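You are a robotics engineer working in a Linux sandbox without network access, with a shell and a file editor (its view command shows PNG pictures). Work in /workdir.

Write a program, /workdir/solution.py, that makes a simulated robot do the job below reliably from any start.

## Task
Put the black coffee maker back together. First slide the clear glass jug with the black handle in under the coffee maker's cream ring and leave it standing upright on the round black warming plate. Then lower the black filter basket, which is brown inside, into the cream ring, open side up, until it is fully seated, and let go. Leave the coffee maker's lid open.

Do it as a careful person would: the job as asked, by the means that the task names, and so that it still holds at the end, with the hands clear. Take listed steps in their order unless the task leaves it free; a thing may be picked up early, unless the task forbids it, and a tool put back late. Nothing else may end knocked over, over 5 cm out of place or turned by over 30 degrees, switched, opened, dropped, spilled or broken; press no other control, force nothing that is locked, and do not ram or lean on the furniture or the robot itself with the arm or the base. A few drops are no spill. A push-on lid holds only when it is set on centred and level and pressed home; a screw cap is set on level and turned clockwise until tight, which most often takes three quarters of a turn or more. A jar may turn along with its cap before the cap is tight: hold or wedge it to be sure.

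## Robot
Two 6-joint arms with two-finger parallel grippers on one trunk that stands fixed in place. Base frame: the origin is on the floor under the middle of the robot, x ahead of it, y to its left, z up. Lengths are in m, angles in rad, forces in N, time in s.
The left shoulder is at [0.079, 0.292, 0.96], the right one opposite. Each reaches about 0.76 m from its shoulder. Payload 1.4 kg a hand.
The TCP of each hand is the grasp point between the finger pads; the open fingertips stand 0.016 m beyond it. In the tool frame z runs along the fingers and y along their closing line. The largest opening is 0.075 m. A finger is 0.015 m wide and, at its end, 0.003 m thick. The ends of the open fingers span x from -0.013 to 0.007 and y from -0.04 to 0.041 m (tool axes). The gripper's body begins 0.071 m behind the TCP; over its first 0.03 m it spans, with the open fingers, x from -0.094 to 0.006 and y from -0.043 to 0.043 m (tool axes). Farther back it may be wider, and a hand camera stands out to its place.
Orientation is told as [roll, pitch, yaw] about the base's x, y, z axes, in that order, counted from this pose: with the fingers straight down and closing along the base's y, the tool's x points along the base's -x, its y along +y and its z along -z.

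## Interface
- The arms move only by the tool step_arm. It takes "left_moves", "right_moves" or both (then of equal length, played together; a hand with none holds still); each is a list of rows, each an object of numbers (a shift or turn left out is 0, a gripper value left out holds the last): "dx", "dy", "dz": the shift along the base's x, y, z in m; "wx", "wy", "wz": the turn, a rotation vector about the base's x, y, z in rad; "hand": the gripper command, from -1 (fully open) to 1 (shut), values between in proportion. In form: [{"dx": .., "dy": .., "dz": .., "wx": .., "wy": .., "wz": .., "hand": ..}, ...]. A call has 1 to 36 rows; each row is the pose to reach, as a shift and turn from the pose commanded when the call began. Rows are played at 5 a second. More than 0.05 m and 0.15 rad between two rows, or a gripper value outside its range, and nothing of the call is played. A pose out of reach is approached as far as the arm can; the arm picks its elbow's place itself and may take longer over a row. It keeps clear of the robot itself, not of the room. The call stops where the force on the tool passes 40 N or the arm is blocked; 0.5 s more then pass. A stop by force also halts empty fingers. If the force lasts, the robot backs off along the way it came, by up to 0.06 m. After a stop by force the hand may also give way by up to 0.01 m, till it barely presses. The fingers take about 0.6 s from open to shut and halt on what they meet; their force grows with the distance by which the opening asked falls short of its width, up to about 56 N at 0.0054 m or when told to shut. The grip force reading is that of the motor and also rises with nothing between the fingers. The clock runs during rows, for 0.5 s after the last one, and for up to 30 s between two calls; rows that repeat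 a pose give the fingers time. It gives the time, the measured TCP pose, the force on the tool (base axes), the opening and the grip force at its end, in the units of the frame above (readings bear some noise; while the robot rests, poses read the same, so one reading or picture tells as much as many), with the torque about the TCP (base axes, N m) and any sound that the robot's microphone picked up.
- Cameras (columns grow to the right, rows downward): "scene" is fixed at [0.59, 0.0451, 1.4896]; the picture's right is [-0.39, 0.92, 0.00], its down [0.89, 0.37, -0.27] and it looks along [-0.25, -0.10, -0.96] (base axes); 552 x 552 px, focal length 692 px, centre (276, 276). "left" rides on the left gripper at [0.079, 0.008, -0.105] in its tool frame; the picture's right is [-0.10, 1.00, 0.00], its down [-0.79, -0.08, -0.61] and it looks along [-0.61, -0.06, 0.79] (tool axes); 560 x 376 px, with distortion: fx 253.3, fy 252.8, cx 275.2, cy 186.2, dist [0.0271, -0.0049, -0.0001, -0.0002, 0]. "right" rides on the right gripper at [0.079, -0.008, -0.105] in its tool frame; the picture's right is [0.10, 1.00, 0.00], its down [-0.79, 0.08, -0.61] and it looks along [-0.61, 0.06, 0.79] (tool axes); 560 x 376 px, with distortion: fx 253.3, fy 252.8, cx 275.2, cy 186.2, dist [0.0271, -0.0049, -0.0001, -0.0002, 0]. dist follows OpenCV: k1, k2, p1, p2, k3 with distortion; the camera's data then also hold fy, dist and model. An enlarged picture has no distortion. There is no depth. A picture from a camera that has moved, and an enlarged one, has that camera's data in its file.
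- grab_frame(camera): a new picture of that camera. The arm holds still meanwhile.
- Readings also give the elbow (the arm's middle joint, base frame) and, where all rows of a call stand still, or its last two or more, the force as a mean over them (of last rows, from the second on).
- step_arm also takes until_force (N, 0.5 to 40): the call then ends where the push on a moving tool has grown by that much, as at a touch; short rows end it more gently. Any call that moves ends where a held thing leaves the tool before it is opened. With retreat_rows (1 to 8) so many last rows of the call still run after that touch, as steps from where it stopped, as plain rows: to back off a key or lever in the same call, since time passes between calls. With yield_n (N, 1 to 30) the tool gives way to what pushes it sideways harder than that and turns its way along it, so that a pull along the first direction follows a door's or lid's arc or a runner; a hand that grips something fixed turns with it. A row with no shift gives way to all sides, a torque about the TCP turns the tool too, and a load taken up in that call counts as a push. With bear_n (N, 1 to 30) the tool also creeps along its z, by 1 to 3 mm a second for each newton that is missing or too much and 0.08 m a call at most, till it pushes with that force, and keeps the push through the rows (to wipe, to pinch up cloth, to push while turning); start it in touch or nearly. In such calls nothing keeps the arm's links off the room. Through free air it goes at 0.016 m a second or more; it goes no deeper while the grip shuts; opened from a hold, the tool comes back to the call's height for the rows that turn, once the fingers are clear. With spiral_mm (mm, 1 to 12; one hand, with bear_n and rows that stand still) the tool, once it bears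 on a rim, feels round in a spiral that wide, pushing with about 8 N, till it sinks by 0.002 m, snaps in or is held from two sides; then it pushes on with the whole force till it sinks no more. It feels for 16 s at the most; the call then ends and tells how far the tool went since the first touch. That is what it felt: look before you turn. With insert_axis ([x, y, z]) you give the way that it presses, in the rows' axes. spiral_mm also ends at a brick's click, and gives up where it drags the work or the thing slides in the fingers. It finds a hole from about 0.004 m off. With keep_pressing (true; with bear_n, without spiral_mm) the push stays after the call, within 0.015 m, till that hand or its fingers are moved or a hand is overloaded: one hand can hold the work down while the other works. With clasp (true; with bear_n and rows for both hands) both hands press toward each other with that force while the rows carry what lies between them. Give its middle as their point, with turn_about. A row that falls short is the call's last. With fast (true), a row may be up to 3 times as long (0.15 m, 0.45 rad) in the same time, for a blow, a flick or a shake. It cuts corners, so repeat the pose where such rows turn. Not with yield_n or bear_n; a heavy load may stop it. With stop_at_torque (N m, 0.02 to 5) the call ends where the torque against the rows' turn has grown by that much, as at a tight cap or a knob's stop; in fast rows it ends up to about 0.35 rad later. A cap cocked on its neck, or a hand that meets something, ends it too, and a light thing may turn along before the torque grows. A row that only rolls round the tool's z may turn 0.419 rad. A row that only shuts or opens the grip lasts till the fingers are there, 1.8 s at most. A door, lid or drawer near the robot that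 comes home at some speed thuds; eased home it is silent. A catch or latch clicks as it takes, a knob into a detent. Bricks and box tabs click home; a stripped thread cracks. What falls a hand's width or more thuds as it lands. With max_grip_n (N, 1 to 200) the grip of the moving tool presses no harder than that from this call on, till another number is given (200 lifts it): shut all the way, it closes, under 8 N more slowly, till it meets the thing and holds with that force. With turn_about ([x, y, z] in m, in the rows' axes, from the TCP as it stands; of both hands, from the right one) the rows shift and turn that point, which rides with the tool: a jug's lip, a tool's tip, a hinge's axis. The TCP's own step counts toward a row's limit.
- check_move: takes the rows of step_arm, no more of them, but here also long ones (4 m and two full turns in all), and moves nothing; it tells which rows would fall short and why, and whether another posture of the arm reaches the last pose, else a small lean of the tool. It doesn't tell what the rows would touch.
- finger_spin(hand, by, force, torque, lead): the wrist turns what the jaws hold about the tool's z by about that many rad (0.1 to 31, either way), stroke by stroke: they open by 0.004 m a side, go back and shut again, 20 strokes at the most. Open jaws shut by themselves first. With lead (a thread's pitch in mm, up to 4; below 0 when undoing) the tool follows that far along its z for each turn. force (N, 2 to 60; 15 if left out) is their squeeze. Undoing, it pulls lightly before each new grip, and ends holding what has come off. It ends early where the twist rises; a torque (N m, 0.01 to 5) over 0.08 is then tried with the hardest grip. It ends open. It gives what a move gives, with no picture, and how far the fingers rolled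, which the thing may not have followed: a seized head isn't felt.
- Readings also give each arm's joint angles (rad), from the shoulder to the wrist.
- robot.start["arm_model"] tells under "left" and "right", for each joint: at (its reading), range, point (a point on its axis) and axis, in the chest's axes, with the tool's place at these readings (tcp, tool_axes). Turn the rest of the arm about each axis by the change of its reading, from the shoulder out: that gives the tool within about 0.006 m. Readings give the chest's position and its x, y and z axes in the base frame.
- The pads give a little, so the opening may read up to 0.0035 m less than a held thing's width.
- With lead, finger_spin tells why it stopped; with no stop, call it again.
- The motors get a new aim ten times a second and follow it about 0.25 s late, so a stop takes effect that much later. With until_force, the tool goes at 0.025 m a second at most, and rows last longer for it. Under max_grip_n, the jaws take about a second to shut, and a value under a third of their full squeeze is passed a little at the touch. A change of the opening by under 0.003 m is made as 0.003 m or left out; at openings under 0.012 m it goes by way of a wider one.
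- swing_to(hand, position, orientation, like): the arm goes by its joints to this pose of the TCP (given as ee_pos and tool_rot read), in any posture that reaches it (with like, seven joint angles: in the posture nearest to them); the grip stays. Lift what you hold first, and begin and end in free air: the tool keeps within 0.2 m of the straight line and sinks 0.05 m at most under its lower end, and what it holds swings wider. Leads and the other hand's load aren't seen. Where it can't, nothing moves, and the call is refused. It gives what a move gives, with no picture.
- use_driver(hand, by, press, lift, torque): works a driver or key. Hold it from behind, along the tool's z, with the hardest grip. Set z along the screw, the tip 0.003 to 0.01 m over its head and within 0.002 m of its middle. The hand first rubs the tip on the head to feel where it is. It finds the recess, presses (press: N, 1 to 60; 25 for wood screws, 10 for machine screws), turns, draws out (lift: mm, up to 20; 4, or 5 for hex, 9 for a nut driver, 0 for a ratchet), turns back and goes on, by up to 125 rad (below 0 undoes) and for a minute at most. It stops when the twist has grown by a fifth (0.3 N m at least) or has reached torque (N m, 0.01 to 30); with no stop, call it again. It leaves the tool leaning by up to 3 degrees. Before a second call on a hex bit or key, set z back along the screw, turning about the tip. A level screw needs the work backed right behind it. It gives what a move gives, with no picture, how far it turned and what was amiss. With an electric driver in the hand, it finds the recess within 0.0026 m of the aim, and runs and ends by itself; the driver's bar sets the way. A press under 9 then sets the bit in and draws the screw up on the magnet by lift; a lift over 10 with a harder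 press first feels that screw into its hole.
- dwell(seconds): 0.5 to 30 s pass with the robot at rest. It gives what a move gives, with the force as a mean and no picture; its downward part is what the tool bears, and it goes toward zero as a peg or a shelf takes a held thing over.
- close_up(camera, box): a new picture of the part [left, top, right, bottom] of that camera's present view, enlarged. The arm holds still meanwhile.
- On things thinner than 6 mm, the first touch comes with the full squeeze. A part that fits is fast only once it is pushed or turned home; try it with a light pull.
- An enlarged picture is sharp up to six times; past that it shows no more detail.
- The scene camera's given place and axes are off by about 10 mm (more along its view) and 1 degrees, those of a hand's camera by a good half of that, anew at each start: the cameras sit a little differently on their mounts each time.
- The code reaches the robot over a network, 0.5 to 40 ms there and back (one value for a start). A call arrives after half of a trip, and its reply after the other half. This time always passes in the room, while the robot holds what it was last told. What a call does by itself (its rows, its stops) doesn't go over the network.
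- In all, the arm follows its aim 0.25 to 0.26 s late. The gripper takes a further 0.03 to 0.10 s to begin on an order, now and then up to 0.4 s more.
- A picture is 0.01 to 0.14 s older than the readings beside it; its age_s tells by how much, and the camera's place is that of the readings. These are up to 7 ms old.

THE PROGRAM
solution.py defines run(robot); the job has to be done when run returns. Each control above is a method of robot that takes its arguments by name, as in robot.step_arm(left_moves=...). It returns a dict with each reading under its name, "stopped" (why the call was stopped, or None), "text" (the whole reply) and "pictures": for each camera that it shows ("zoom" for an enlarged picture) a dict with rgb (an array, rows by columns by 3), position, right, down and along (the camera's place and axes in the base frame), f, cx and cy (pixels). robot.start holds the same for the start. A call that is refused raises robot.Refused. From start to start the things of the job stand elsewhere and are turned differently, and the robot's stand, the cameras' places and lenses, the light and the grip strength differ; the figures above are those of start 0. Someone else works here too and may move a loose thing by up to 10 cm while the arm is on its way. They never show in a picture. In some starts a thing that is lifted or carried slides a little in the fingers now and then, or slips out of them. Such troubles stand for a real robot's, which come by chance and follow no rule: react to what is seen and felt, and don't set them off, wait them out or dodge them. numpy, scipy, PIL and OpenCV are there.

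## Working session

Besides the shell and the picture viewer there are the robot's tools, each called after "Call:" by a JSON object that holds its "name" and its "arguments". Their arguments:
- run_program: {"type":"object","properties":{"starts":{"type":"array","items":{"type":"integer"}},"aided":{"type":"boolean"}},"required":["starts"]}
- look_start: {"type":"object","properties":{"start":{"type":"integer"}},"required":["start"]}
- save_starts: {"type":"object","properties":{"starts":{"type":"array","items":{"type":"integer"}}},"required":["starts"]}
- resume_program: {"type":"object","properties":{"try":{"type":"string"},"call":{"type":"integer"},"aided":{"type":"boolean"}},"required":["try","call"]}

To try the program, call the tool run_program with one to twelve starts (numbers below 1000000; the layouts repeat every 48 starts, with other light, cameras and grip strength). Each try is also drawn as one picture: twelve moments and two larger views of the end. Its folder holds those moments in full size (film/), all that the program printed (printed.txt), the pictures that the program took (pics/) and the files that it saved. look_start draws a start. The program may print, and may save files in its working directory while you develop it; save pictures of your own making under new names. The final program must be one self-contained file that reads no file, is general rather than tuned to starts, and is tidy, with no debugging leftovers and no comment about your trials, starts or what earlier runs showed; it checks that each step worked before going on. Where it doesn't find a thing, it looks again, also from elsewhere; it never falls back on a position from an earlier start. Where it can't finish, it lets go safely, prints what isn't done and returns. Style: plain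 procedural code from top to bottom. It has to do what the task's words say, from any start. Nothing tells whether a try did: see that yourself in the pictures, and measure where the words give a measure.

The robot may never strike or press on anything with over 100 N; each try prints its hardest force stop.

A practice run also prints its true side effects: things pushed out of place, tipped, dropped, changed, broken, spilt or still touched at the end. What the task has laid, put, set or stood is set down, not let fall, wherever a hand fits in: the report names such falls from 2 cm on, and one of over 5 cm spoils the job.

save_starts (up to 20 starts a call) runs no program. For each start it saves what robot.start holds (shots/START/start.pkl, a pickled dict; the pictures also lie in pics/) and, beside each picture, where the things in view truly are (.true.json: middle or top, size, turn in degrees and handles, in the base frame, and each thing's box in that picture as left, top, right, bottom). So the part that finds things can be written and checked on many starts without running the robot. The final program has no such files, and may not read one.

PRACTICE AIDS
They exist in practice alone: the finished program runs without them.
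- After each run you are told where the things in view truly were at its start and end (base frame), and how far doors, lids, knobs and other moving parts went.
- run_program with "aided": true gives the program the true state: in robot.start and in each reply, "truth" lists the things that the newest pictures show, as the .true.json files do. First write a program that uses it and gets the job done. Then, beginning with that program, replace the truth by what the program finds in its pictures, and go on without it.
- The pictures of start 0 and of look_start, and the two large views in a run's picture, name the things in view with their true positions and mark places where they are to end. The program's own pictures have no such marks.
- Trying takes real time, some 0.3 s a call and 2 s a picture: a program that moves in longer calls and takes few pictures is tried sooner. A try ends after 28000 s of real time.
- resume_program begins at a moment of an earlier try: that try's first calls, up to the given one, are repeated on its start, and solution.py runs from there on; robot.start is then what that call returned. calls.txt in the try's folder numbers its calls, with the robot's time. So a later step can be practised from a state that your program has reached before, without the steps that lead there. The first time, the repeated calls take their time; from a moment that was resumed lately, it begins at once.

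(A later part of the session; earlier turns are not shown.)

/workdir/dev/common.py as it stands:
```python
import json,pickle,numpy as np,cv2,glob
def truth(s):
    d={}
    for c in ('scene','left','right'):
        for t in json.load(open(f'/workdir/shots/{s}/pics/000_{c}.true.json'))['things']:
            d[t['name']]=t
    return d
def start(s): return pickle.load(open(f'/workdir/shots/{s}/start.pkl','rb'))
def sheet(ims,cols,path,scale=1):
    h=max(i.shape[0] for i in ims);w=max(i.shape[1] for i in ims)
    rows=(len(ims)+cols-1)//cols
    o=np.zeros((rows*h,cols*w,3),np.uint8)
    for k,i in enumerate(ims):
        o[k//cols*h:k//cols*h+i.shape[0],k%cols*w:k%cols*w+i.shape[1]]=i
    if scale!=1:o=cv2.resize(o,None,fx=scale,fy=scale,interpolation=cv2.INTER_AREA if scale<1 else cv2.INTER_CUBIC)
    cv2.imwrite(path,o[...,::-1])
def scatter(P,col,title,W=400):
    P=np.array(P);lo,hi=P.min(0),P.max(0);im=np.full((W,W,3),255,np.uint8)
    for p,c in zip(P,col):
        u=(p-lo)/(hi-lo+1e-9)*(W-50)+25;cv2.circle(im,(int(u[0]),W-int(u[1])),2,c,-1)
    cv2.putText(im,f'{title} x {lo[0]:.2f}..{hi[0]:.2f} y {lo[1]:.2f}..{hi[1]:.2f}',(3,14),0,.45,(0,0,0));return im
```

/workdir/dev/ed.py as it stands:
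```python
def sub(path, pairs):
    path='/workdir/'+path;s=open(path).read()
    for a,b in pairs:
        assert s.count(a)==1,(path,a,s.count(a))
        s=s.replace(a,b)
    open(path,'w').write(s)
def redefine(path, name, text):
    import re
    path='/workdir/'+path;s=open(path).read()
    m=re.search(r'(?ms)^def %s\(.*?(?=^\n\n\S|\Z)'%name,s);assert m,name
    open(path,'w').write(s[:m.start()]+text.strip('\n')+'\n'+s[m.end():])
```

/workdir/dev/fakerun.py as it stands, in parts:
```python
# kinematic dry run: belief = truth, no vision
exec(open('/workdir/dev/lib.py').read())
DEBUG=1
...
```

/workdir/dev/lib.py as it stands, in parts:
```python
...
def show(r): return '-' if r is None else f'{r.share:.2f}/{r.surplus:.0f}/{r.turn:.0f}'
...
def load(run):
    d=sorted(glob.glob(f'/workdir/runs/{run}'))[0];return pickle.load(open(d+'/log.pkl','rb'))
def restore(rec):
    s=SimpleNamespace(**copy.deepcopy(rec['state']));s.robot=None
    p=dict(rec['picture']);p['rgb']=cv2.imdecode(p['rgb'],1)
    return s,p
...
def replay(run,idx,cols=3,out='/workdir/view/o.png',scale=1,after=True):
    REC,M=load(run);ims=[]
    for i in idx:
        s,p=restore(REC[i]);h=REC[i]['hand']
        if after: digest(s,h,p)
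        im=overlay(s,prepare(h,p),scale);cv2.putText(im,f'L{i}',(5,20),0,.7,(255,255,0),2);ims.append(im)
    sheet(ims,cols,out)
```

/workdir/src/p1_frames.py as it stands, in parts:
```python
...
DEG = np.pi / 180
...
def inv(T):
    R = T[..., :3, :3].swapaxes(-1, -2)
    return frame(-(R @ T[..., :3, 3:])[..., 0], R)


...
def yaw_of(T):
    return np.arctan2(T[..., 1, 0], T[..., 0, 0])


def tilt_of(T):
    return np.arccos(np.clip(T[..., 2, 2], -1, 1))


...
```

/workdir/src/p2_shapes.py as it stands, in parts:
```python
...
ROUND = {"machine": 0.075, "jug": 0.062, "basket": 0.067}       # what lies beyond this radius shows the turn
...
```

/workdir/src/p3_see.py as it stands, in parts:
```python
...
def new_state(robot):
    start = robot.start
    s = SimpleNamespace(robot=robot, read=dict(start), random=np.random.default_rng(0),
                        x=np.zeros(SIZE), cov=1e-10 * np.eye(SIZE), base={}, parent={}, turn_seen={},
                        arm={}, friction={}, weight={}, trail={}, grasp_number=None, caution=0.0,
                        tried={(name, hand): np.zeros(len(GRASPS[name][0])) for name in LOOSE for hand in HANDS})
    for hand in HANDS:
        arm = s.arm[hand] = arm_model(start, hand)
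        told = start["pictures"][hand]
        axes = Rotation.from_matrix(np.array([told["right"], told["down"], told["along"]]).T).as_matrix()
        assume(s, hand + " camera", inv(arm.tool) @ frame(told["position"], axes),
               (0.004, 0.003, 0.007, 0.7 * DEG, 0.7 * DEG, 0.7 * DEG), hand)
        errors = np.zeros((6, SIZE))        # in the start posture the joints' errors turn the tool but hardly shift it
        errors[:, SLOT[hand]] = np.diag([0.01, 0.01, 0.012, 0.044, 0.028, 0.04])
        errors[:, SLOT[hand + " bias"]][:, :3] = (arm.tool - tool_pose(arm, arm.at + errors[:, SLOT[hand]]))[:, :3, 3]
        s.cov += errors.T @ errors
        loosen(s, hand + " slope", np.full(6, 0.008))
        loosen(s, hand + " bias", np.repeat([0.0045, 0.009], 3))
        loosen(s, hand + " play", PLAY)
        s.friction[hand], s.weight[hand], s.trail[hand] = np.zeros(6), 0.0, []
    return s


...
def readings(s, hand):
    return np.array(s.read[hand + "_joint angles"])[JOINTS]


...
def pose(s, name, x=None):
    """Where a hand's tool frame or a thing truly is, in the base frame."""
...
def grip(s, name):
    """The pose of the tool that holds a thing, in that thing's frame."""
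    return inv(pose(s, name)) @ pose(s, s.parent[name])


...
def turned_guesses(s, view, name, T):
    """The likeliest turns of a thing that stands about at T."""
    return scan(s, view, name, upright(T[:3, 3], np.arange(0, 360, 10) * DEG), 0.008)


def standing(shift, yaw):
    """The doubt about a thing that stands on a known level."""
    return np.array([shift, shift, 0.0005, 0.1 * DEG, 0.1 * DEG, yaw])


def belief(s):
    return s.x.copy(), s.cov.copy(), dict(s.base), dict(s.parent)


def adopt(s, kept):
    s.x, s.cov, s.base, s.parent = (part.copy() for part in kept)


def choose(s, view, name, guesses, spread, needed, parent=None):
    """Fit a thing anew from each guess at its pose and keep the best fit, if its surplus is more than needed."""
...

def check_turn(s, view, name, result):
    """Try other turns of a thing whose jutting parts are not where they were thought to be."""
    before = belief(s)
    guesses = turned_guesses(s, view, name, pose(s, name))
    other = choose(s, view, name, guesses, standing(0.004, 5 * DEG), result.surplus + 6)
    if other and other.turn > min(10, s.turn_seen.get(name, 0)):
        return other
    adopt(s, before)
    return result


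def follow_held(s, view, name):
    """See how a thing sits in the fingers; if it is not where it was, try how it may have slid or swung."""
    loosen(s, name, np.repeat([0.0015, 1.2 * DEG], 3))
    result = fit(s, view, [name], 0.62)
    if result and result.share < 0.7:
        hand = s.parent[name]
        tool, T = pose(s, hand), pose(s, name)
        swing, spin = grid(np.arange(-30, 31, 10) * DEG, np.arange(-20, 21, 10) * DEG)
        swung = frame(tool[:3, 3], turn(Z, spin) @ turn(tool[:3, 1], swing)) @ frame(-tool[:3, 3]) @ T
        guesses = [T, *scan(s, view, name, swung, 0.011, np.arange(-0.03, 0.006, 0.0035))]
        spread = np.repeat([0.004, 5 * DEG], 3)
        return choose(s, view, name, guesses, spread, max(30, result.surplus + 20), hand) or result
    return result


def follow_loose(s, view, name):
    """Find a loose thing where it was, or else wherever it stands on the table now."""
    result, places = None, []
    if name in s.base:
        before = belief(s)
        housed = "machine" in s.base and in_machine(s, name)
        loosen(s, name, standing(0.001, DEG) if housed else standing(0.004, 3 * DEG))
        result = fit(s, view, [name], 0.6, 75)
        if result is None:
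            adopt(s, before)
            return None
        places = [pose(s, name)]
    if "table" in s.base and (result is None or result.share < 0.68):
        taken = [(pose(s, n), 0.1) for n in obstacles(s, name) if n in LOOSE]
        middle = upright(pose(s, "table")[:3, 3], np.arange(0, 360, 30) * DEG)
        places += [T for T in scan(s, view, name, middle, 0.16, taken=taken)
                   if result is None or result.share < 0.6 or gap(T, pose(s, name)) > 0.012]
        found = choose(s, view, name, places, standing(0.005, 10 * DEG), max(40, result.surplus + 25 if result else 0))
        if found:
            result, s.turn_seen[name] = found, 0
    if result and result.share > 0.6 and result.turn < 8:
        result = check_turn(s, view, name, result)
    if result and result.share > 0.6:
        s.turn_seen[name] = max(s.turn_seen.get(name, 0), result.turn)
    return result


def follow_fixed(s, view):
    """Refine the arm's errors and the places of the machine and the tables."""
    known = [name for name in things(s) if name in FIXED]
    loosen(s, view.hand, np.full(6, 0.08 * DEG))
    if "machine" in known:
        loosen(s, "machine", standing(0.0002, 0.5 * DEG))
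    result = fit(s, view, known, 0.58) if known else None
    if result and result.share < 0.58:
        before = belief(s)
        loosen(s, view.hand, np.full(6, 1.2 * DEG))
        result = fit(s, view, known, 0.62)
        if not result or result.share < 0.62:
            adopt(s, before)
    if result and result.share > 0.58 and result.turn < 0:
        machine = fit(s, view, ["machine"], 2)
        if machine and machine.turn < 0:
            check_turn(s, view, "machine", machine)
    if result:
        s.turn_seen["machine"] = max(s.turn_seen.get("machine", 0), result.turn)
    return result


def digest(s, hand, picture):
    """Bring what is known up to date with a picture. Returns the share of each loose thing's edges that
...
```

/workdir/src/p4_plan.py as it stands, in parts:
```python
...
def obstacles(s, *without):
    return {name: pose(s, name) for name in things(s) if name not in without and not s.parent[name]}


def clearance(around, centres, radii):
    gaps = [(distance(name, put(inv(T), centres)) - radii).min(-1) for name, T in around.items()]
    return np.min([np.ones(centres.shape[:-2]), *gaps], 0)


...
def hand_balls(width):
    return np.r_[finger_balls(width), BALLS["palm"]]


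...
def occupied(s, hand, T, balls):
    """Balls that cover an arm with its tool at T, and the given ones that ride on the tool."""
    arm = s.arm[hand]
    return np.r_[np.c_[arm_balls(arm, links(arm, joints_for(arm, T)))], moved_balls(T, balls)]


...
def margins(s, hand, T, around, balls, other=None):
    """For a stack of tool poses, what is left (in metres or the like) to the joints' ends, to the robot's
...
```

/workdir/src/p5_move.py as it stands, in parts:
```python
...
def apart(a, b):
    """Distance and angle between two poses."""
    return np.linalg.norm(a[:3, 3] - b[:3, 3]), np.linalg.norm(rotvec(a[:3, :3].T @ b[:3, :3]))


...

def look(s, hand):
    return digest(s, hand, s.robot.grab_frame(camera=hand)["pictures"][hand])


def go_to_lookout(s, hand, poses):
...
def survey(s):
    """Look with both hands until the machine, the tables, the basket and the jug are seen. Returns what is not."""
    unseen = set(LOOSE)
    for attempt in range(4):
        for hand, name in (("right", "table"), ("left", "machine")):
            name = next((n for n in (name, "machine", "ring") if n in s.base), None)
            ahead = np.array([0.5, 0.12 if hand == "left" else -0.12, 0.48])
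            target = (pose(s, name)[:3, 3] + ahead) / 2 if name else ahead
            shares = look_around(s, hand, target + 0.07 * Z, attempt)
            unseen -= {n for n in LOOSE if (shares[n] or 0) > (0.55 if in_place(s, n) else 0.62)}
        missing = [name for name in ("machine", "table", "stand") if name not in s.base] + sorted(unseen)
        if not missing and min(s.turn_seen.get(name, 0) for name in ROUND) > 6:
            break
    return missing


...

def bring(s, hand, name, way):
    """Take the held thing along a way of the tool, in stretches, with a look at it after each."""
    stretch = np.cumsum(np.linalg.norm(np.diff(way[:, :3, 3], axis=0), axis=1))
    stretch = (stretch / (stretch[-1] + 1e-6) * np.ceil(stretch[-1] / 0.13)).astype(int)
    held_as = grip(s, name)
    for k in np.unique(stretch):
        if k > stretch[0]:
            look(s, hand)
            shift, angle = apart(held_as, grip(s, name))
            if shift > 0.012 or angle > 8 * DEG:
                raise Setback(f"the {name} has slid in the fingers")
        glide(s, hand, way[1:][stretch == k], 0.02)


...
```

```bash
cd /workdir && head -12 runs/019_start23/log.txt | cut -c1-170; sed -n '/^L26 /,/^L40 /p' runs/019_start20/log.txt | cut -c1-170; python - <<'E'
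exec(open('/workdir/dev/lib.py').read())
replay('019_start23',[0,1,2,3,5,6,12,14,15],3)
E
```

```text
L0 c0 l F- b0.86/161/16 j0.80/159/56 M[ 1 -7]-3 J[-16 -5 0]-3 t0/0 B[-8 -2 0]-3 t0/0
L1 c0 r F0.90/612/21 b0.87/126/14 j0.83/196/47 M[ 1 -5]-2 J[-13 -3 0]-2 t0/0 B[-5 -1 0]-2 t0/0
  m r10 [0 0 1] 0.3 F [-3 -3  2] w 0.0751 
L2 c2 r F0.88/351/51 b0.83/112/14 j0.82/149/32 M[-1 -3]-2 J[-10 -1 0]-2 t0/0 B[-6 0 0]-1 t0/0
  m l15 [0 0 0] 0.0 F [0 0 1] w 0.0751 
L3 c4 l F0.79/471/74 b0.73/97/16 j0.73/79/32 M[-2 -3]-1 J[-42 -35 0]176 t0/0 B[-5 -1 0]-1 t0/0
PLAN jug 3.9 right #6 az0 p40 [ 0.487 -0.183] 165
  m l14 [ 0  0 -1] 0.4 F [-2  2  2] w 0.0751 
L4 c6 l F0.71/51/0 b0.88/79/16 j0.69/107/9 M[-2 -3]-1 J[-41 -36 0]178 t0/0 B[-5 -1 0]-1 t0/0
  m r9 [0 1 1] 0.2 F [1 1 2] w 0.0439 
L5 c8 r F0.86/265/62 b0.92/170/8 j0.77/130/-3 M[-2 -3]-1 J[-42 -35 0]179 t0/0 B[-5 0 1]-1 t0/0
  m r8 [-3 -1 -2] 0.6 F [ 0 -2  3] w 0.0439 
L26 c60 l F0.56/7/0 b- j0.80/102/20 M[4 3]0 Jh[ 7 -1 2]1 t0/1 B[4 2 0]1 t0/0
  m l8 [0 0 0] 0.5 F [ 1 -1 -7] w 0.0145 
L27 c62 l F0.92/114/114 b- j0.71/66/19 M[4 3]1 Jh[ 9 -1 3]1 t1/2 B[4 2 0]1 t0/0
  m l11 [0 1 3] 0.6 F [ 0 -3 -3] w 0.0145 
L28 c64 l F0.72/97/28 b- j0.74/79/12 M[4 3]1 Jh[9 3 2]0 t0/3 B[4 2 0]1 t0/0
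  m l9 [1 0 6] 0.5 F [0 0 0] w 0.0145 
L29 c66 l F0.90/64/64 b0.91/130/0 j0.85/93/29 M[4 3]1 Jh[3 2 1]1 t7/6 B[6 2 0]1 t0/0
  m l10 [2 0 2] 1.3 F [-2 -2  1] w 0.0145 
  m r15 [ 0 -2  3] 0.8 F [-7 -4  4] w 0.0746 
L30 c69 r F0.76/277/61 b0.90/77/15 j0.83/184/22 M[3 3]1 Jh[3 4 0]2 t7/6 B[5 3 1]1 t0/0
L31 c70 l F0.77/136/68 b0.77/54/6 j0.77/74/19 M[3 4]1 Jh[4 3 1]2 t7/6 B[6 3 0]0 t0/0
  m l5 [ 2 -3 -1] 0.6 F [ 1  0 -1] w 0.0145 
  m l2 [-1  1  0] 0.5 F [ 0 -1 -2] w 0.0145 
  m l7 [ 3 -2  0] 0.4 F [-1 -2 -1] w 0.0145 
L32 c74 l F0.69/90/49 b- j0.74/65/14 M[3 4]1 Jh[6 4 1]1 t0/1 B[6 3 0]0 t0/0
  m l2 [3 0 3] 1.6 F [ 0 -1 -5] w 0.0145 
  m l2 [ 3 -2  4] 1.1 F [-1  2 -4] w 0.0145 
  m l2 [ 3 -1  4] 0.7 F [-1 -2 -2] w 0.0145 
  m l2 [ 3 -1  3] 0.7 F [0 0 2] w 0.0145 
  m l7 [12 -2 16] 4.4 F [-3  0  2] w 0.0145 
L33 c80 l F0.81/80/57 b- j0.64/36/9 M[3 3]0 Jh[30 12 12]2 t4/14 B[6 3 0]0 t0/0
Setback: the jug cannot be set down as it is held now
  m l15 [-18   7 -26] 7.6 F [ 0  0 -2] w 0.0143 
  m r14 [-2  1 -4] 0.8 F [ 6  3 -3] w 0.0746 
L34 c83 r F0.84/323/56 b0.97/161/12 j0.87/213/28 M[3 3]0 Jh[ 2 8 -3]3 t8/6 B[4 3 0]0 t0/0
L35 c84 l F0.74/154/45 b0.89/103/9 j0.77/75/20 M[3 3]0 Jh[0 3 2]1 t7/6 B[4 2 1]0 t0/0
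PLAN jug 1.1 left #2 az0 p25 home
  m r17 [ 1 -1  4] 0.5 F [ 0 -1  2] w 0.0746 
  m l11 [-4  4 -3] 0.9 F [-2 -2 -2] w 0.0143 
  m r7 [-3  0  2] 0.7 F [-7 -2  2] w 0.0746 
L36 c88 r F0.77/270/66 b0.87/64/15 j0.83/198/21 M[3 3]0 Jh[2 4 0]2 t2/2 B[5 3 1]1 t0/0
L37 c89 l F0.75/162/75 b0.83/67/6 j0.79/79/27 M[3 3]0 Jh[2 2 0]1 t1/2 B[5 2 0]0 t0/0
  m l2 [-4  3 -7] 1.0 F [ 0  0 -2] w 0.0143 
  m l2 [-3  5 -4] 0.6 F [ 0  1 -4] w 0.0143 
  m l2 [-3  3 -2] 0.6 F [ 1  1 -6] w 0.0143 
  m l2 [1 0 1] 0.3 F [-1  0 -5] w 0.0143 
  m l7 [ 1 -5  2] 0.8 F [-2 -1 -2] w 0.0143 
L38 c95 l F0.71/96/47 b- j0.80/83/24 M[3 3]1 Jh[ 4 3 -1]1 t0/1 B[5 2 0]0 t0/0
  m l7 [2 0 0] 0.5 F [-1 -1 -4] w 0.0143 
L39 c97 l F0.64/47/22 b- j0.80/82/26 M[3 3]0 Jh[ 6 3 -1]0 t0/1 B[5 2 0]0 t0/0
  m l7 [ 4 -2  4] 1.3 F [-2 -1  0] w 0.0143 j[-4 -5 10] t8
L40 c99 r F0.79/223/62 b0.82/66/16 j0.71/70/10 M[3 3]0 Jh[5 3 6]-1 t4/8 B[5 4 1]1 t0/0
```

View /workdir/view/o.png

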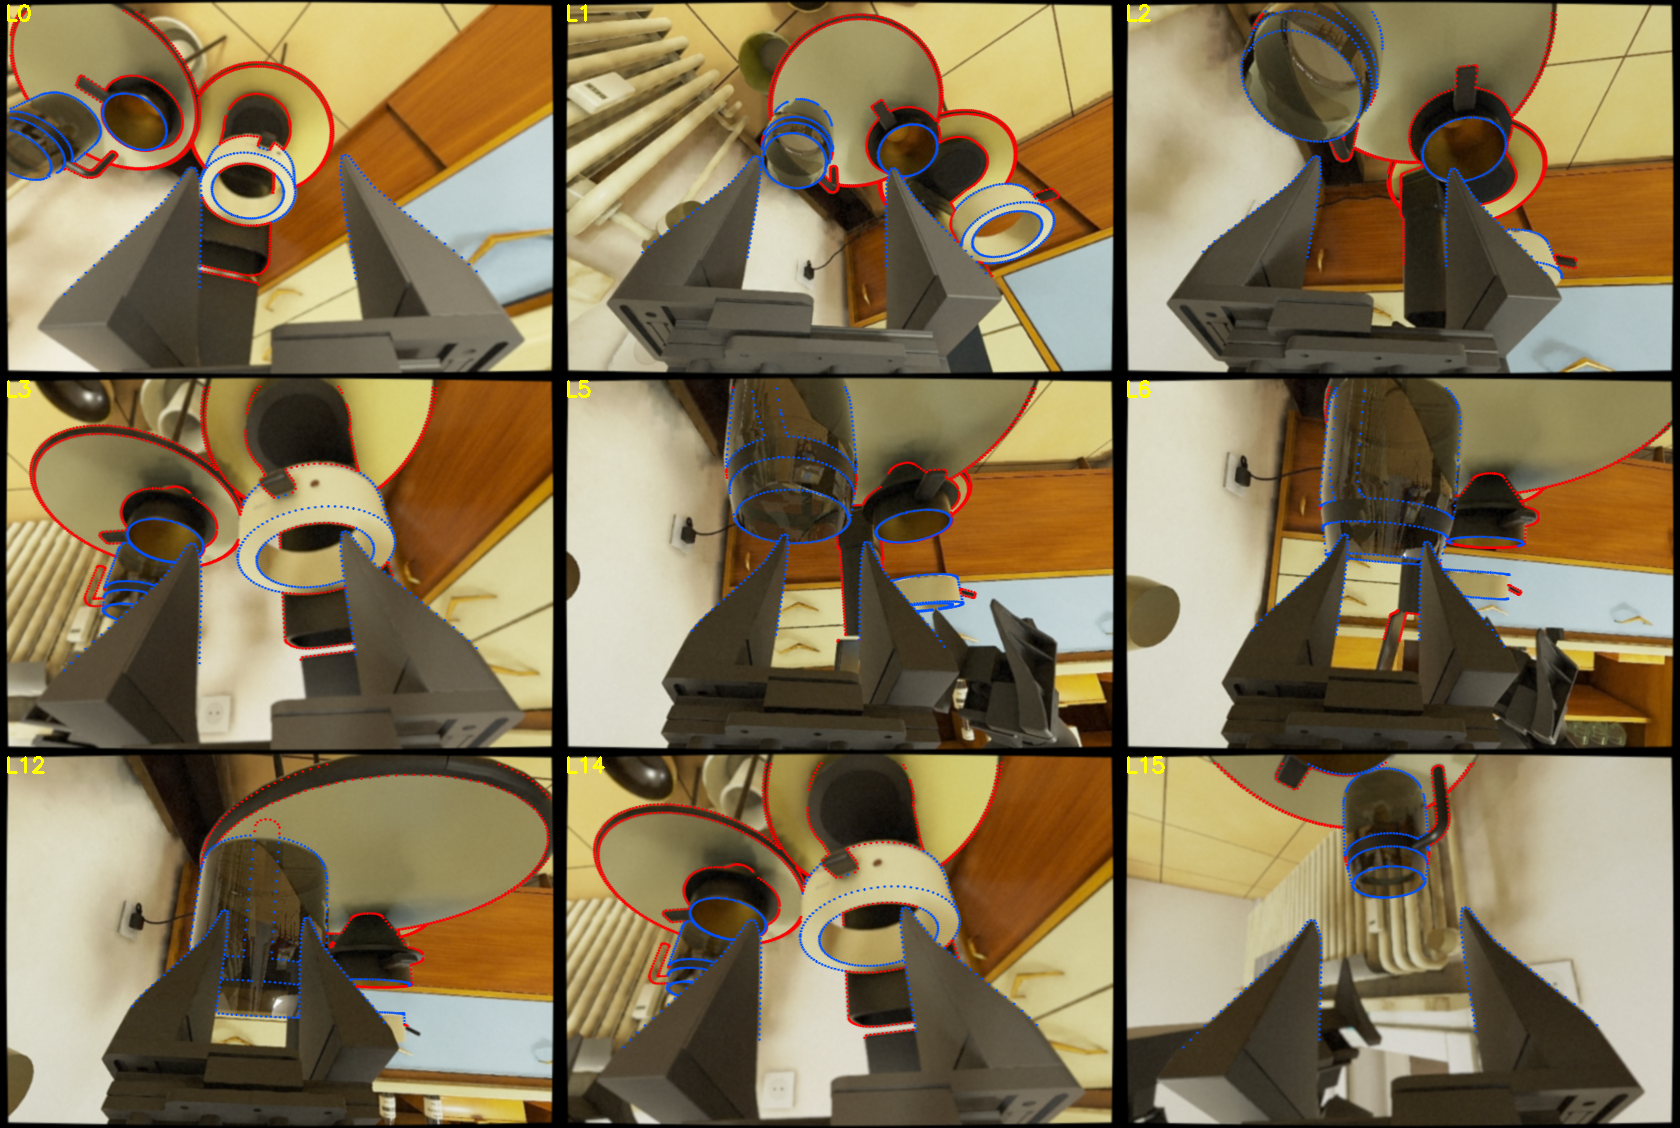

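```bash
cd /workdir && sed -n '/^L40 /,/^L44 /p' runs/019_start20/log.txt | cut -c1-170; python - <<'E'
exec(open('/workdir/dev/lib.py').read())
replay('019_start20',[30,32,33,36,38,39,40,41,42],3)
REC,M=load('019_start20')
for i in (32,33,38,39,40,41):
    s,p=restore(REC[i]);digest(s,REC[i]['hand'],p)
    T=inv(pose(s,'machine'))@pose(s,'left');J=inv(pose(s,'machine'))@pose(s,'jug')
    print(i,'tool',T[:3,3].round(3),T[:3,2].round(2),'jug',J[:3,3].round(3),round(yaw_of(J)/DEG),(margins(s,'left',pose(s,'left')[None],obstacles(s,'jug'),hand_balls(.015))*1e3).round(), readings(s,'left').round(2), s.arm['left'].range[3:].round(2).ravel())
    print('   ',{n:(clearance({n:pose(s,n)},*[occupied(s,'left',pose(s,'left'),hand_balls(.015))[:,k] for k in (slice(0,3),3)])*1e3).round() for n in obstacles(s)})
E
```

```text
L40 c99 r F0.79/223/62 b0.82/66/16 j0.71/70/10 M[3 3]0 Jh[5 3 6]-1 t4/8 B[5 4 1]1 t0/0
L41 c100 l F0.64/31/15 b- j0.79/73/16 M[3 3]0 Jh[7 6 1]0 t5/8 B[5 4 1]1 t0/0
  m l4 [ 7 -3  6] 0.5 F [0 0 1] w 0.0143 j[ 0 -4 11] t8
  m l3 [ 3 -2  4] 1.4 F [ 1  1 -1] w 0.0143 j[-3 -3 10] t8
  m l2 [ 3 -1  4] 1.4 F [ 2  0 -3] w 0.0143 j[-3 -3 10] t8
  m l2 [ 1 -2  2] 0.7 F [ 0  1 -3] w 0.0143 j[-5 -3  9] t7
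  m l2 [6 0 5] 1.3 F [-2  0  5] w 0.0143 j[ 1 -3  8] t6
  m l2 [ 2 -2  2] 0.6 F [-1  1  4] w 0.0143 j[-1 -3  6] t5
  m l2 [1 0 1] 0.3 F [ 1 -1  1] w 0.0143 j[-2 -3  6] t4
  m l4 [ 3 -2  5] 0.8 F [-2  0  5] w 0.0143 j[ 0 -2  5] t3
  m l6 [ 1 -1 -2] 1.6 F [-3  0 10] w 0.0143 j[ 1 -1  1] t1
  m l6 [-6  4 -9] 1.9 F [ 1  1 -2] w 0.0444 j[ 0 -1  1] t0
  m l3 [-6  3 -3] 0.6 F [ 0  2 -2] w 0.0444 j[ 0 -1  1] t0
L42 c113 l F0.67/100/30 b- j0.91/145/37 M[3 3]0 J[3 3 0]0 t0/0 B[5 4 1]1 t0/0
L43 c114 r F0.83/257/69 b0.84/71/16 j0.87/160/36 M[3 3]0 J[3 4 0]-0 t0/0 B[4 4 1]1 t0/0
  m r14 [-3 -1 -8] 0.9 F [ 4  2 -2] w 0.0746 
L44 c116 r F0.88/330/43 b0.94/165/9 j0.92/87/0 M[3 3]0 J[3 4 0]-0 t0/0 B[4 3 1]0 t0/0
32 tool [0.151 0.115 0.096] [-0.68 -0.68 -0.28] jug [0.088 0.051 0.011] 45 [[  7.  98.  80. 167.]] [ 0.71  1.73  1.87 -1.4   2.57  0.54] [-1.54  1.54  0.03  3.11 -2.06  2.06]
    {'table': np.float64(83.0), 'stand': np.float64(124.0), 'machine': np.float64(114.0), 'basket': np.float64(80.0)}
33 tool [0.094 0.084 0.113] [-0.68 -0.7  -0.24] jug [0.026 0.014 0.028] 49 [[  7. 171.  44. 170.]] [ 0.59  1.71  1.73 -1.4   2.48  0.44] [-1.54  1.54  0.03  3.11 -2.06  2.06]
    {'table': np.float64(44.0), 'stand': np.float64(127.0), 'machine': np.float64(53.0), 'basket': np.float64(53.0)}
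38 tool [0.151 0.116 0.096] [-0.68 -0.68 -0.29] jug [0.089 0.055 0.012] 45 [[ 10.  97.  80. 168.]] [ 0.71  1.71  1.88 -1.38  2.56  0.56] [-1.54  1.54  0.03  3.11 -2.06  2.06]
    {'table': np.float64(83.0), 'stand': np.float64(125.0), 'machine': np.float64(114.0), 'basket': np.float64(80.0)}
39 tool [0.103 0.086 0.095] [-0.67 -0.68 -0.29] jug [0.042 0.025 0.011] 45 [[ 18. 169.  54. 168.]] [ 0.58  1.72  1.73 -1.33  2.45  0.45] [-1.54  1.54  0.03  3.11 -2.06  2.06]
    {'table': np.float64(54.0), 'stand': np.float64(116.0), 'machine': np.float64(68.0), 'basket': np.float64(57.0)}
40 tool [0.059 0.061 0.099] [-0.68 -0.68 -0.28] jug [0.005 0.006 0.014] 43 [[ 33. 217.  25. 182.]] [ 0.5   1.73  1.56 -1.23  2.38  0.39] [-1.54  1.54  0.03  3.11 -2.06  2.06]
    {'table': np.float64(29.0), 'stand': np.float64(93.0), 'machine': np.float64(25.0), 'basket': np.float64(26.0)}
41 tool [0.058 0.061 0.099] [-0.68 -0.68 -0.28] jug [0.004 0.007 0.008] 45 [[ 33. 218.  24. 182.]] [ 0.5   1.73  1.56 -1.23  2.38  0.39] [-1.54  1.54  0.03  3.11 -2.06  2.06]
    {'table': np.float64(29.0), 'stand': np.float64(93.0), 'machine': np.float64(24.0), 'basket': np.float64(26.0)}
```

View /workdir/view/o.png

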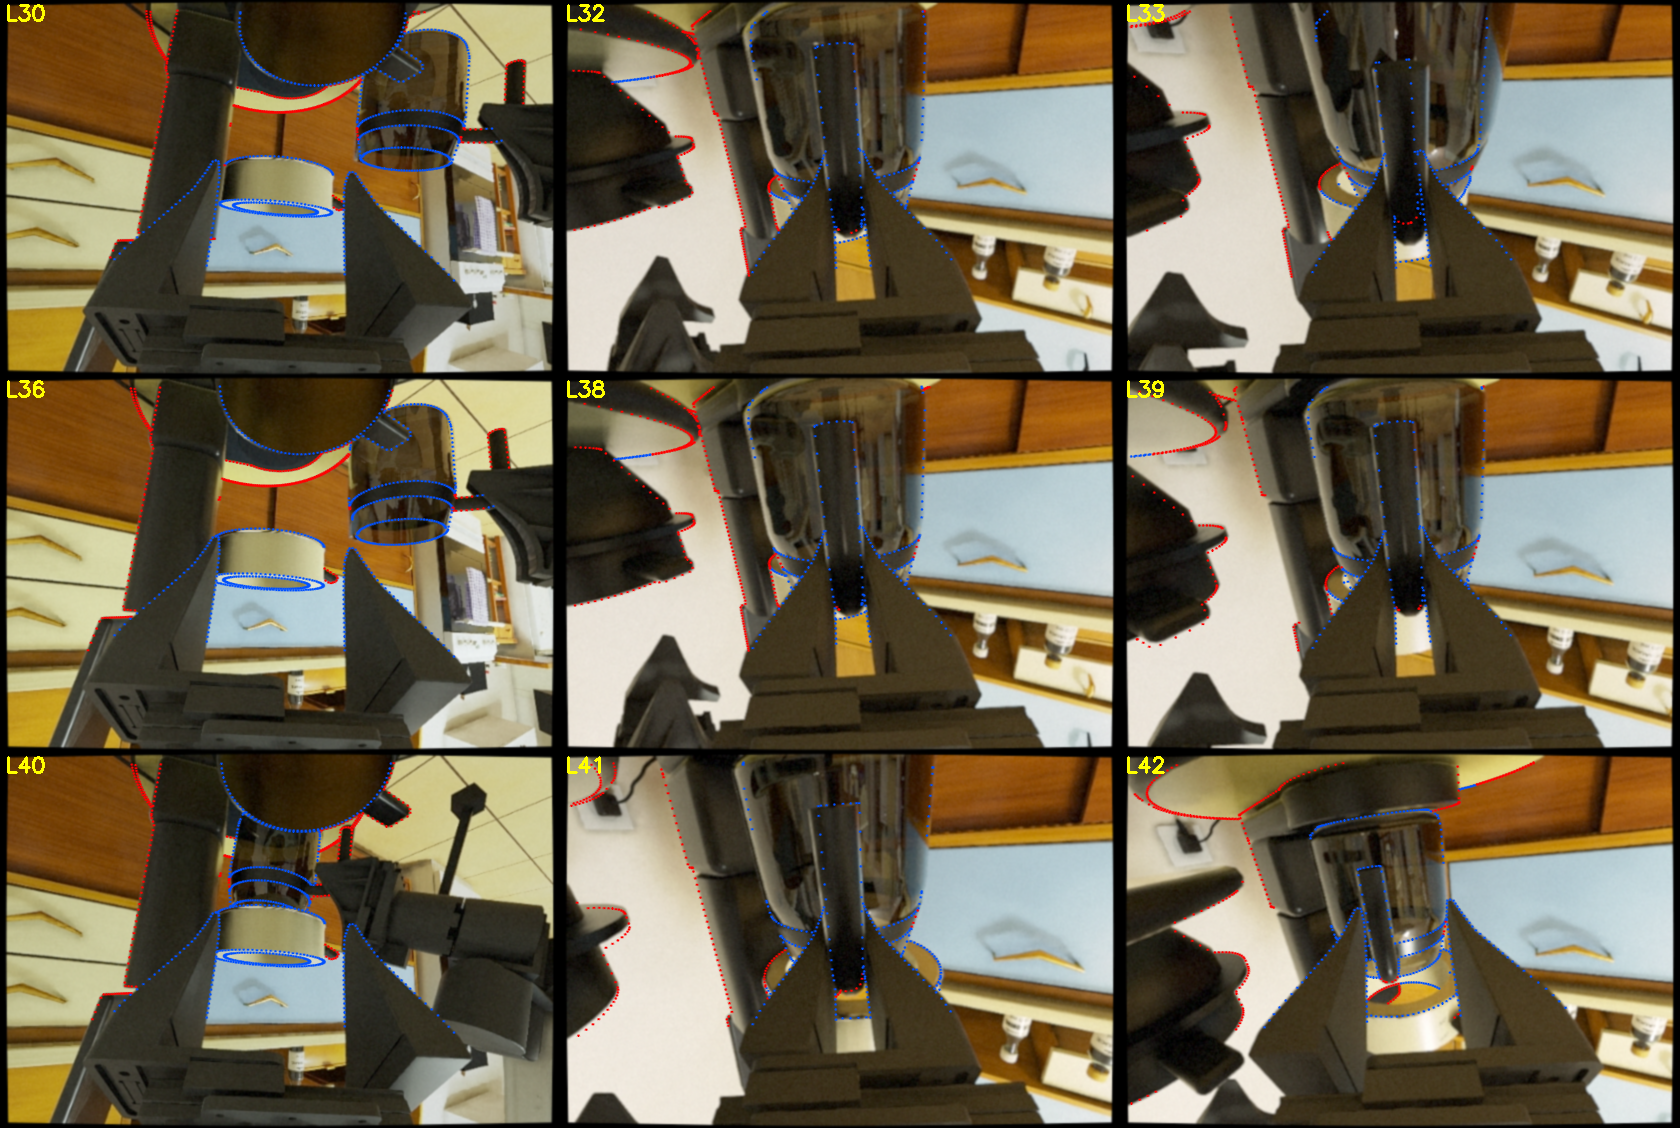

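```bash
cd /workdir && sed -n '/^L13 /,/^L30 /p' runs/019_start22/log.txt | cut -c1-170; python - <<'E'
exec(open('/workdir/dev/lib.py').read())
DEBUG=2
replay('019_start22',[6,7,16,17,18,19,20,22,23],3)
E
```

```text
L13 c24 l F- b- j0.88/126/26 M[3 1]0 J[ 7 -2 0]2 t0/0 B[3 1 1]-0 t0/0
  m l2 [ 0 -1  1] 0.2 F [-1  3  2] w 0.0441 
  m l10 [2 0 0] 0.7 F [ 2 -2 -8] w 0.0146 
L14 c28 r F0.81/313/103 b- j0.89/214/25 M[3 1]1 Jh[ 6 -1 1]2 t1/0 B[3 1 0]-0 t0/0
L15 c29 l F- b- j0.82/116/37 M[3 1]1 Jh[ 6 -1 2]2 t1/0 B[3 1 0]-0 t0/0
  m l8 [ 0 -1  4] 0.9 F [ 1 -2 -6] w 0.0146 
L16 c31 l F- b- j0.79/100/31 M[3 1]1 Jh[10 -1 5]2 t1/1 B[3 1 0]-0 t0/0
  m l9 [ 0 -1  1] 0.5 F [ 0 -1 -6] w 0.0146 
L17 c33 l F- b- j0.85/117/20 M[3 1]1 Jh[ 7 -4 3]1 t1/0 B[3 1 0]-0 t0/0
  m l9 [-4  0  1] 0.9 F [ 0 -2 -6] w 0.0146 
L18 c35 l F0.83/67/39 b- j0.40/-35/-2 M[3 1]0 Jh[ 7 -41 31]0 t1/38 B[3 1 0]-0 t0/0
  m l8 [ 3 -2  4] 1.3 F [0 0 0] w 0.0143 
L19 c37 l F0.61/48/56 b0.67/37/0 j0.32/-66/2 M[3 1]0 Jh[ 7 -40 32]-1 t0/39 B[2 3 0]-0 t0/0
  m l10 [ 0 -1  4] 0.9 F [-1 -2 -1] w 0.0143 
  m r16 [4 1 3] 0.5 F [ 3  2 -1] w 0.075 
L20 c40 r F0.75/245/23 b- j0.28/-113/0 M[3 1]0 Jh[ 14 -38 30]0 t1/39 B[2 3 0]-0 t0/0
L21 c41 l F0.62/105/42 b- j0.38/-42/-16 M[3 2]1 Jh[ 18 -38 31]0 t1/39 B[3 2 1]-0 t0/0
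Setback: the jug is not seen in the fingers
  m r12 [-3 -1 -2] 0.6 F [ 4  2 -3] w 0.075 
L22 c43 r F0.76/242/34 b0.88/130/16 j0.62/71/9 M[3 2]1 Jh[ 6 -19 3]-8 t31/39 B[4 0 1]1 t0/0
L23 c44 l F0.65/121/31 b- j0.78/63/-8 M[3 2]1 Jh[ 2 -1 0]-1 t41/39 B[4 0 1]1 t0/0
PLAN jug inf left #0 az0 p20 home
  m r12 [ 3 -3  1] 0.7 F [3 1 0] w 0.075 
  m l8 [-4 -3  1] 1.1 F [-1  0 -6] w 0.0143 
L24 c47 l F0.67/79/54 b- j0.67/43/-8 M[3 2]0 Jh[ 3 -4 1]-1 t40/38 B[4 0 1]1 t0/0
  m l9 [0 0 0] 0.9 F [-1  1 -5] w 0.0143 
L25 c49 l F- b0.95/95/0 j0.55/12/-8 M[3 2]0 Jh[ 5 -5 2]-0 t41/39 B[ 6 -1 1]0 t0/0
  m l9 [ 2 -1  1] 0.3 F [-1  0 -6] w 0.0143 
L26 c51 l F- b- j0.69/42/-2 M[3 2]1 Jh[ 7 -6 5]2 t41/40 B[ 6 -1 1]0 t0/0
  m l10 [ 4 -4  6] 0.6 F [-2  3  1] w 0.0141 
  m l34 [ 12 -16  25] 6.3 F [-1  0  4] w 0.0141 
L27 c54 l F- b- j0.71/80/3 M[3 2]1 Jh[ 5 -13 5]0 t8/13 B[ 6 -1 1]0 t0/0
  m l6 [8 0 3] 2.6 F [ 1 -1  4] w 0.0141 
  m l3 [2 0 0] 0.5 F [ 0 -1  6] w 0.0141 
  m l2 [ 0  3 -2] 0.3 F [1 0 1] w 0.0143 
  m l3 [0 0 1] 0.3 F [0 2 9] w 0.0143 
  m l3 [ 0 -1 -1] 0.4 F [ 0  2 11] w 0.0143 
  m l8 [-5  4 -6] 1.6 F [ 0  1 -3] w 0.0443 
  m l2 [ 3 -1  2] 0.2 F [ 0  0 -4] w 0.0443 
L28 c63 l F- b- j0.83/118/29 M[2 1]0 J[ 3 -7 1]1 t0/0 B[ 5 -1 1]0 t0/0
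L29 c64 r F0.79/396/46 b0.90/100/8 j0.84/200/33 M[2 1]1 J[ 5 -2 1]0 t0/0 B[ 2 -2 1]1 t0/0
  m r12 [0 1 0] 0.3 F [-2 -2  1] w 0.075 
L30 c66 r F0.83/341/49 b0.89/124/16 j0.81/68/11 M[2 1]0 J[ 4 -2 1]-1 t0/0 B[ 4 -1 0]1 t0/0
   choose basket [ 0.458 -0.052  0.48 ] -50 0.81/87/2 99.01094
   choose basket [ 0.458 -0.052  0.48 ] 40 0.82/89/-6 99.01094
   choose basket [ 0.458 -0.052  0.48 ] -130 0.85/94/0 99.01094
right F 0.87/535/26 b 0.83/93/6 j 0.85/229/50
   choose jug [ 0.376 -0.204  0.48 ] 133 0.40/-57/-32 40
   choose jug [ 0.465 -0.202  0.48 ] -150 0.80/146/2 40
   choose jug [ 0.43  -0.233  0.48 ] -120 0.38/-63/-10 146.07138
   choose jug [ 0.438 -0.18   0.48 ] -120 0.40/-52/-1 146.07138
   choose jug [ 0.466 -0.201  0.48 ] -150 0.76/136/1 152.07138
   choose jug [ 0.466 -0.201  0.48 ] -90 0.87/149/5 152.07138
   choose jug [ 0.466 -0.201  0.48 ] -10 0.83/137/0 152.07138
left F 0.72/68/23 b 0.91/173/12 j 0.80/146/2
left F - b - j 0.79/100/31
left F - b - j 0.85/117/20
   choose jug [0.355 0.011 0.623] 97 0.40/-33/3 30
   choose jug [0.344 0.054 0.584] 97 0.58/19/-6 30
   choose jug [ 0.345 -0.002  0.61 ] 87 0.33/-58/-3 30
   choose jug [0.383 0.003 0.61 ] 117 0.48/-5/4 30
left F 0.83/67/39 b - j 0.40/-35/-2
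   choose basket [ 0.456 -0.047  0.48 ] -46 0.62/25/0 61.78849
   choose basket [ 0.34  -0.112  0.48 ] -60 - 61.78849
   choose basket [ 0.378 -0.129  0.48 ] 180 - 61.78849
   choose basket [ 0.456 -0.047  0.48 ] 110 0.67/35/0 42.78849
   choose basket [ 0.456 -0.047  0.48 ] 140 0.67/35/0 42.78849
   choose basket [ 0.456 -0.047  0.48 ] 170 0.70/41/0 42.78849
   choose jug [0.339 0.077 0.563] 101 0.49/-3/-3 30
   choose jug [0.342 0.071 0.547] 101 0.42/-31/-8 30
   choose jug [0.33  0.132 0.529] 92 0.58/19/-6 30
   choose jug [0.336 0.126 0.511] 122 0.55/11/2 30
left F 0.61/48/56 b 0.67/37/0 j 0.32/-66/2
   choose jug [0.365 0.154 0.471] 115 0.31/-96/0 30
   choose jug [0.345 0.206 0.437] 115 0.52/8/-1 30
   choose jug [0.353 0.145 0.441] 105 0.41/-41/-2 30
   choose jug [0.386 0.125 0.53 ] 116 0.39/-46/0 30
right F 0.75/245/23 b - j 0.28/-113/0
   choose jug [0.37  0.155 0.472] 116 0.32/-104/-4 30
   choose jug [0.344 0.206 0.442] 105 0.62/71/9 30
   choose jug [0.342 0.129 0.5  ] 96 0.39/-37/0 71.07962
   choose jug [0.355 0.139 0.442] 106 0.45/-31/4 71.07962
right F 0.76/242/34 b 0.88/130/16 j 0.62/71/9
   choose jug [0.345 0.209 0.442] 107 0.57/18/-5 30
   choose jug [0.33  0.236 0.443] 115 0.78/63/-8 30
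   choose jug [0.369 0.169 0.451] 108 0.52/7/-3 63.233753
   choose jug [0.334 0.224 0.432] 85 0.43/-22/-19 63.233753
left F 0.65/121/31 b - j 0.78/63/-8
```

View /workdir/view/o.png

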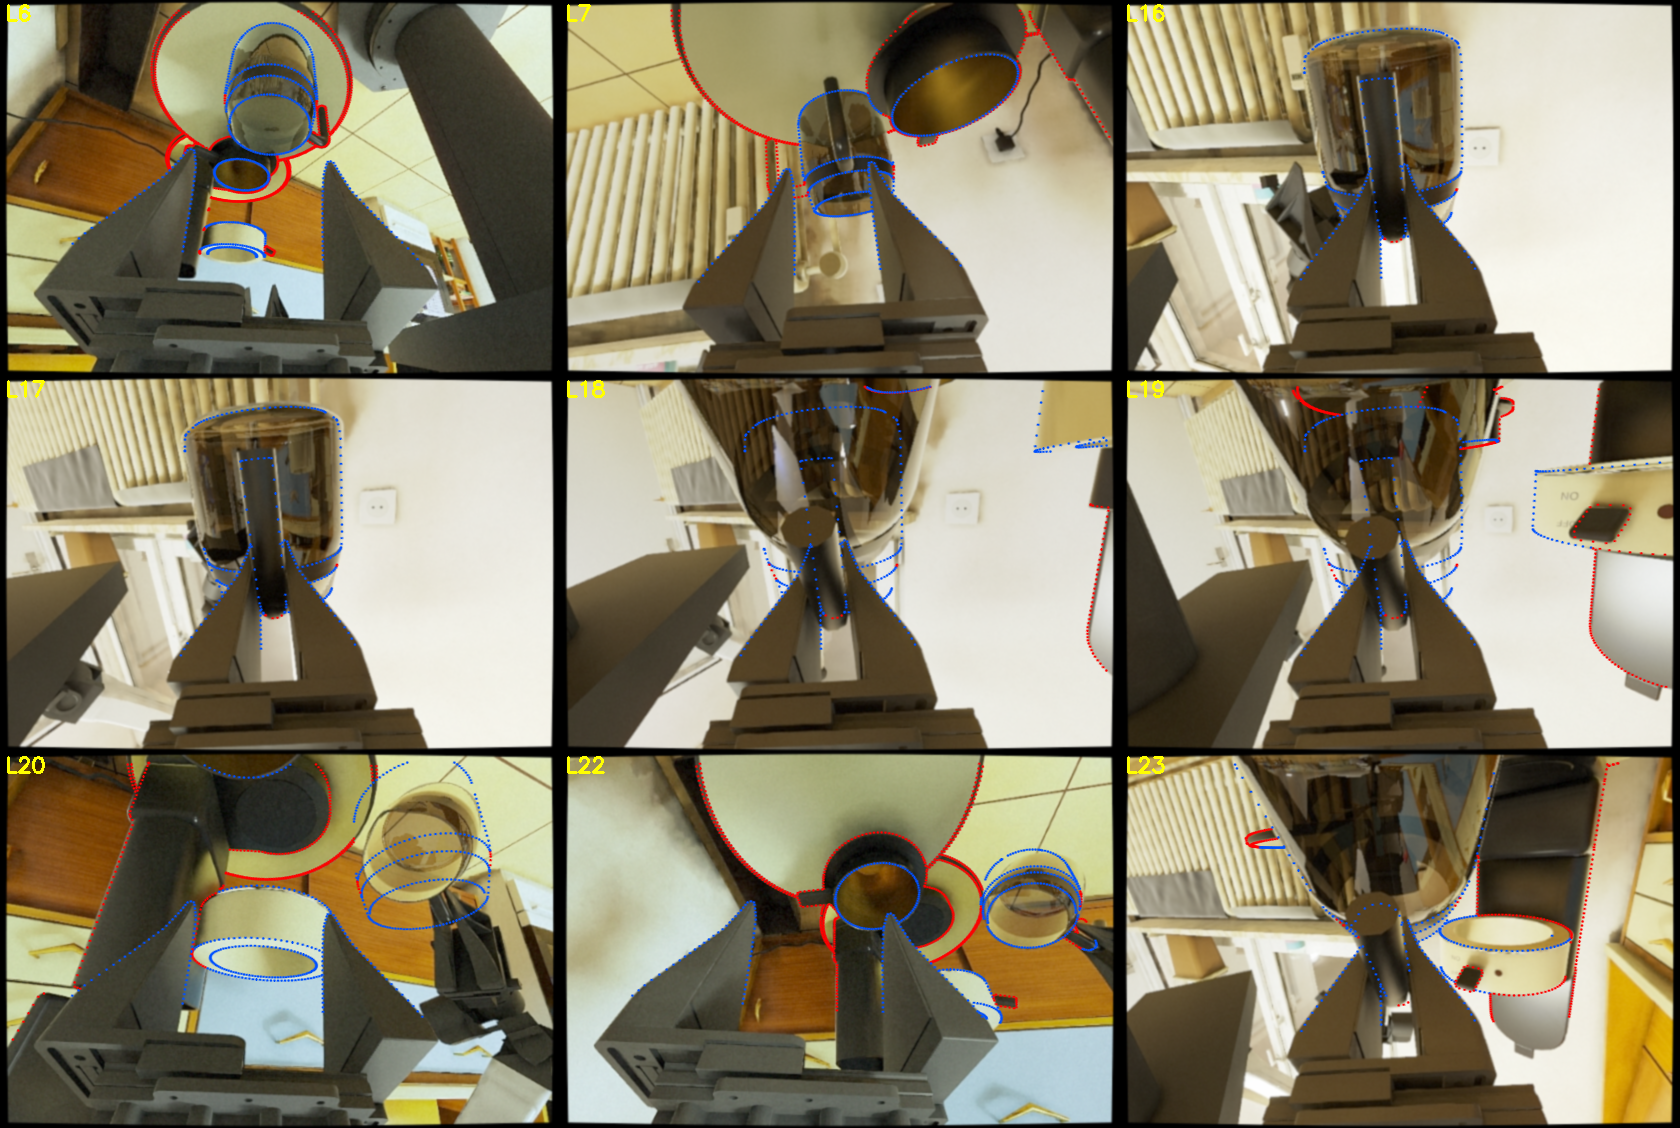

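```bash
cd /workdir && cat /tmp/fk_out.txt; wc -l /tmp/a.txt /tmp/b.txt; cp -r src src_v3; cat dev/ed.py; python - <<'E'
exec(open('/workdir/dev/ed.py').read())
p='/workdir/src/p3_see.py'
redefine(p,'check_turn','''def check_turn(s, view, name, result):
    """Try other turns of a thing whose jutting parts are not seen where they were thought to be.
    Another turn has to show better than the present one has done so far."""
    before = belief(s)
    s.turn_seen[name] = max(0, s.turn_seen[name] + min(0, result.turn))
    guesses = turned_guesses(s, view, name, pose(s, name))
    other = choose(s, view, name, guesses, standing(0.004, 5 * DEG), result.surplus + 6)
    if other and other.turn > s.turn_seen[name]:
        return other
    adopt(s, before)
    return result
''')
sub(p,[("base={}, parent={}, turn_seen={},\n                        arm={}, friction={}, weight={}, trail={}, grasp_number=None, caution=0.0,",
"base={}, parent={},\n                        turn_seen=dict.fromkeys(ROUND, 0), arm={}, friction={}, weight={}, trail={},\n                        grasp_number=None, caution=0.0,"),
("max(s.turn_seen.get(name, 0), result.turn)","max(s.turn_seen[name], result.turn)"),
('max(s.turn_seen.get("machine", 0), result.turn)','max(s.turn_seen["machine"], result.turn)'),
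("np.arange(-30, 31, 10) * DEG, np.arange(-20, 21, 10) * DEG","np.arange(-56, 57, 8) * DEG, np.arange(-20, 21, 10) * DEG")])
p='/workdir/src/p5_move.py'
sub(p,[("min(s.turn_seen.get(name, 0) for name in ROUND) > 6","min(s.turn_seen.values()) > 6"),
("def bring(s, hand, name, way):","def bring(s, hand, name, way, needed=True):"),
("""            look(s, hand)
            shift, angle = apart(held_as, grip(s, name))
            if shift > 0.012 or angle > 8 * DEG:
""","""            share = look(s, hand)[name] or 0
            shift, angle = apart(held_as, grip(s, name))
            if shift > 0.012 or angle > 8 * DEG or (needed and share < 0.5):
"""),
("    bring(s, hand, name, way)\n    if tilt_of","    bring(s, hand, name, way, False)\n    if tilt_of")])
E
cat > /tmp/t.py <<'E'
exec(open('/workdir/dev/lib.py').read())
def rp(run,idx):
    REC,M=load(run)
    for i in idx:
        s,p=restore(REC[i]);s.turn_seen={**dict.fromkeys(ROUND,0),**s.turn_seen};t=time.process_time();digest(s,REC[i]['hand'],p);print(run,i,show(s.shown['jug']),round(yaw_of(pose(s,'jug'))/DEG),round(tilt_of(pose(s,'jug'))/DEG),REC[i]['truth']['coffee jug']['yaw'],REC[i]['truth']['coffee jug']['tilt'],f'{time.process_time()-t:.1f}s')
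rp('019_start23',[3]);rp('019_start22',[18,19,20,21,22]);rp('019_start20',[11,33,40,41])
E
python /tmp/t.py
```

```text
  20 /tmp/a.txt
  28 /tmp/b.txt
  48 total
def sub(path, pairs):
    path='/workdir/'+path;s=open(path).read()
    for a,b in pairs:
        assert s.count(a)==1,(path,a,s.count(a))
        s=s.replace(a,b)
    open(path,'w').write(s)
def redefine(path, name, text):
    import re
    path='/workdir/'+path;s=open(path).read()
    m=re.search(r'(?ms)^def %s\(.*?(?=^\n\n\S|\Z)'%name,s);assert m,name
    open(path,'w').write(s[:m.start()]+text.strip('\n')+'\n'+s[m.end():])
019_start23 3 0.82/149/32 -137 0 47.0 0 7.5s
019_start22 18 0.85/117/20 97 1 97.0 38 5.0s
019_start22 19 0.40/-35/-2 101 0 102.0 39 7.5s
019_start22 20 0.32/-66/2 115 1 115.0 39 4.8s
019_start22 21 0.28/-113/0 115 1 115.0 39 8.6s
019_start22 22 0.38/-42/-16 107 31 115.0 39 5.2s
019_start20 11 0.88/107/25 119 20 119.0 22 12.0s
019_start20 33 0.74/65/14 -156 4 -158.0 14 5.2s
019_start20 40 0.80/82/26 -161 4 -160.0 8 6.2s
019_start20 41 0.71/70/10 -160 5 -160.0 8 1.0sTraceback (most recent call last):
  File "<stdin>", line 3, in <module>
  File "<string>", line 9, in redefine
FileNotFoundError: [Errno 2] No such file or directory: '/workdir//workdir/src/p3_see.py'
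```

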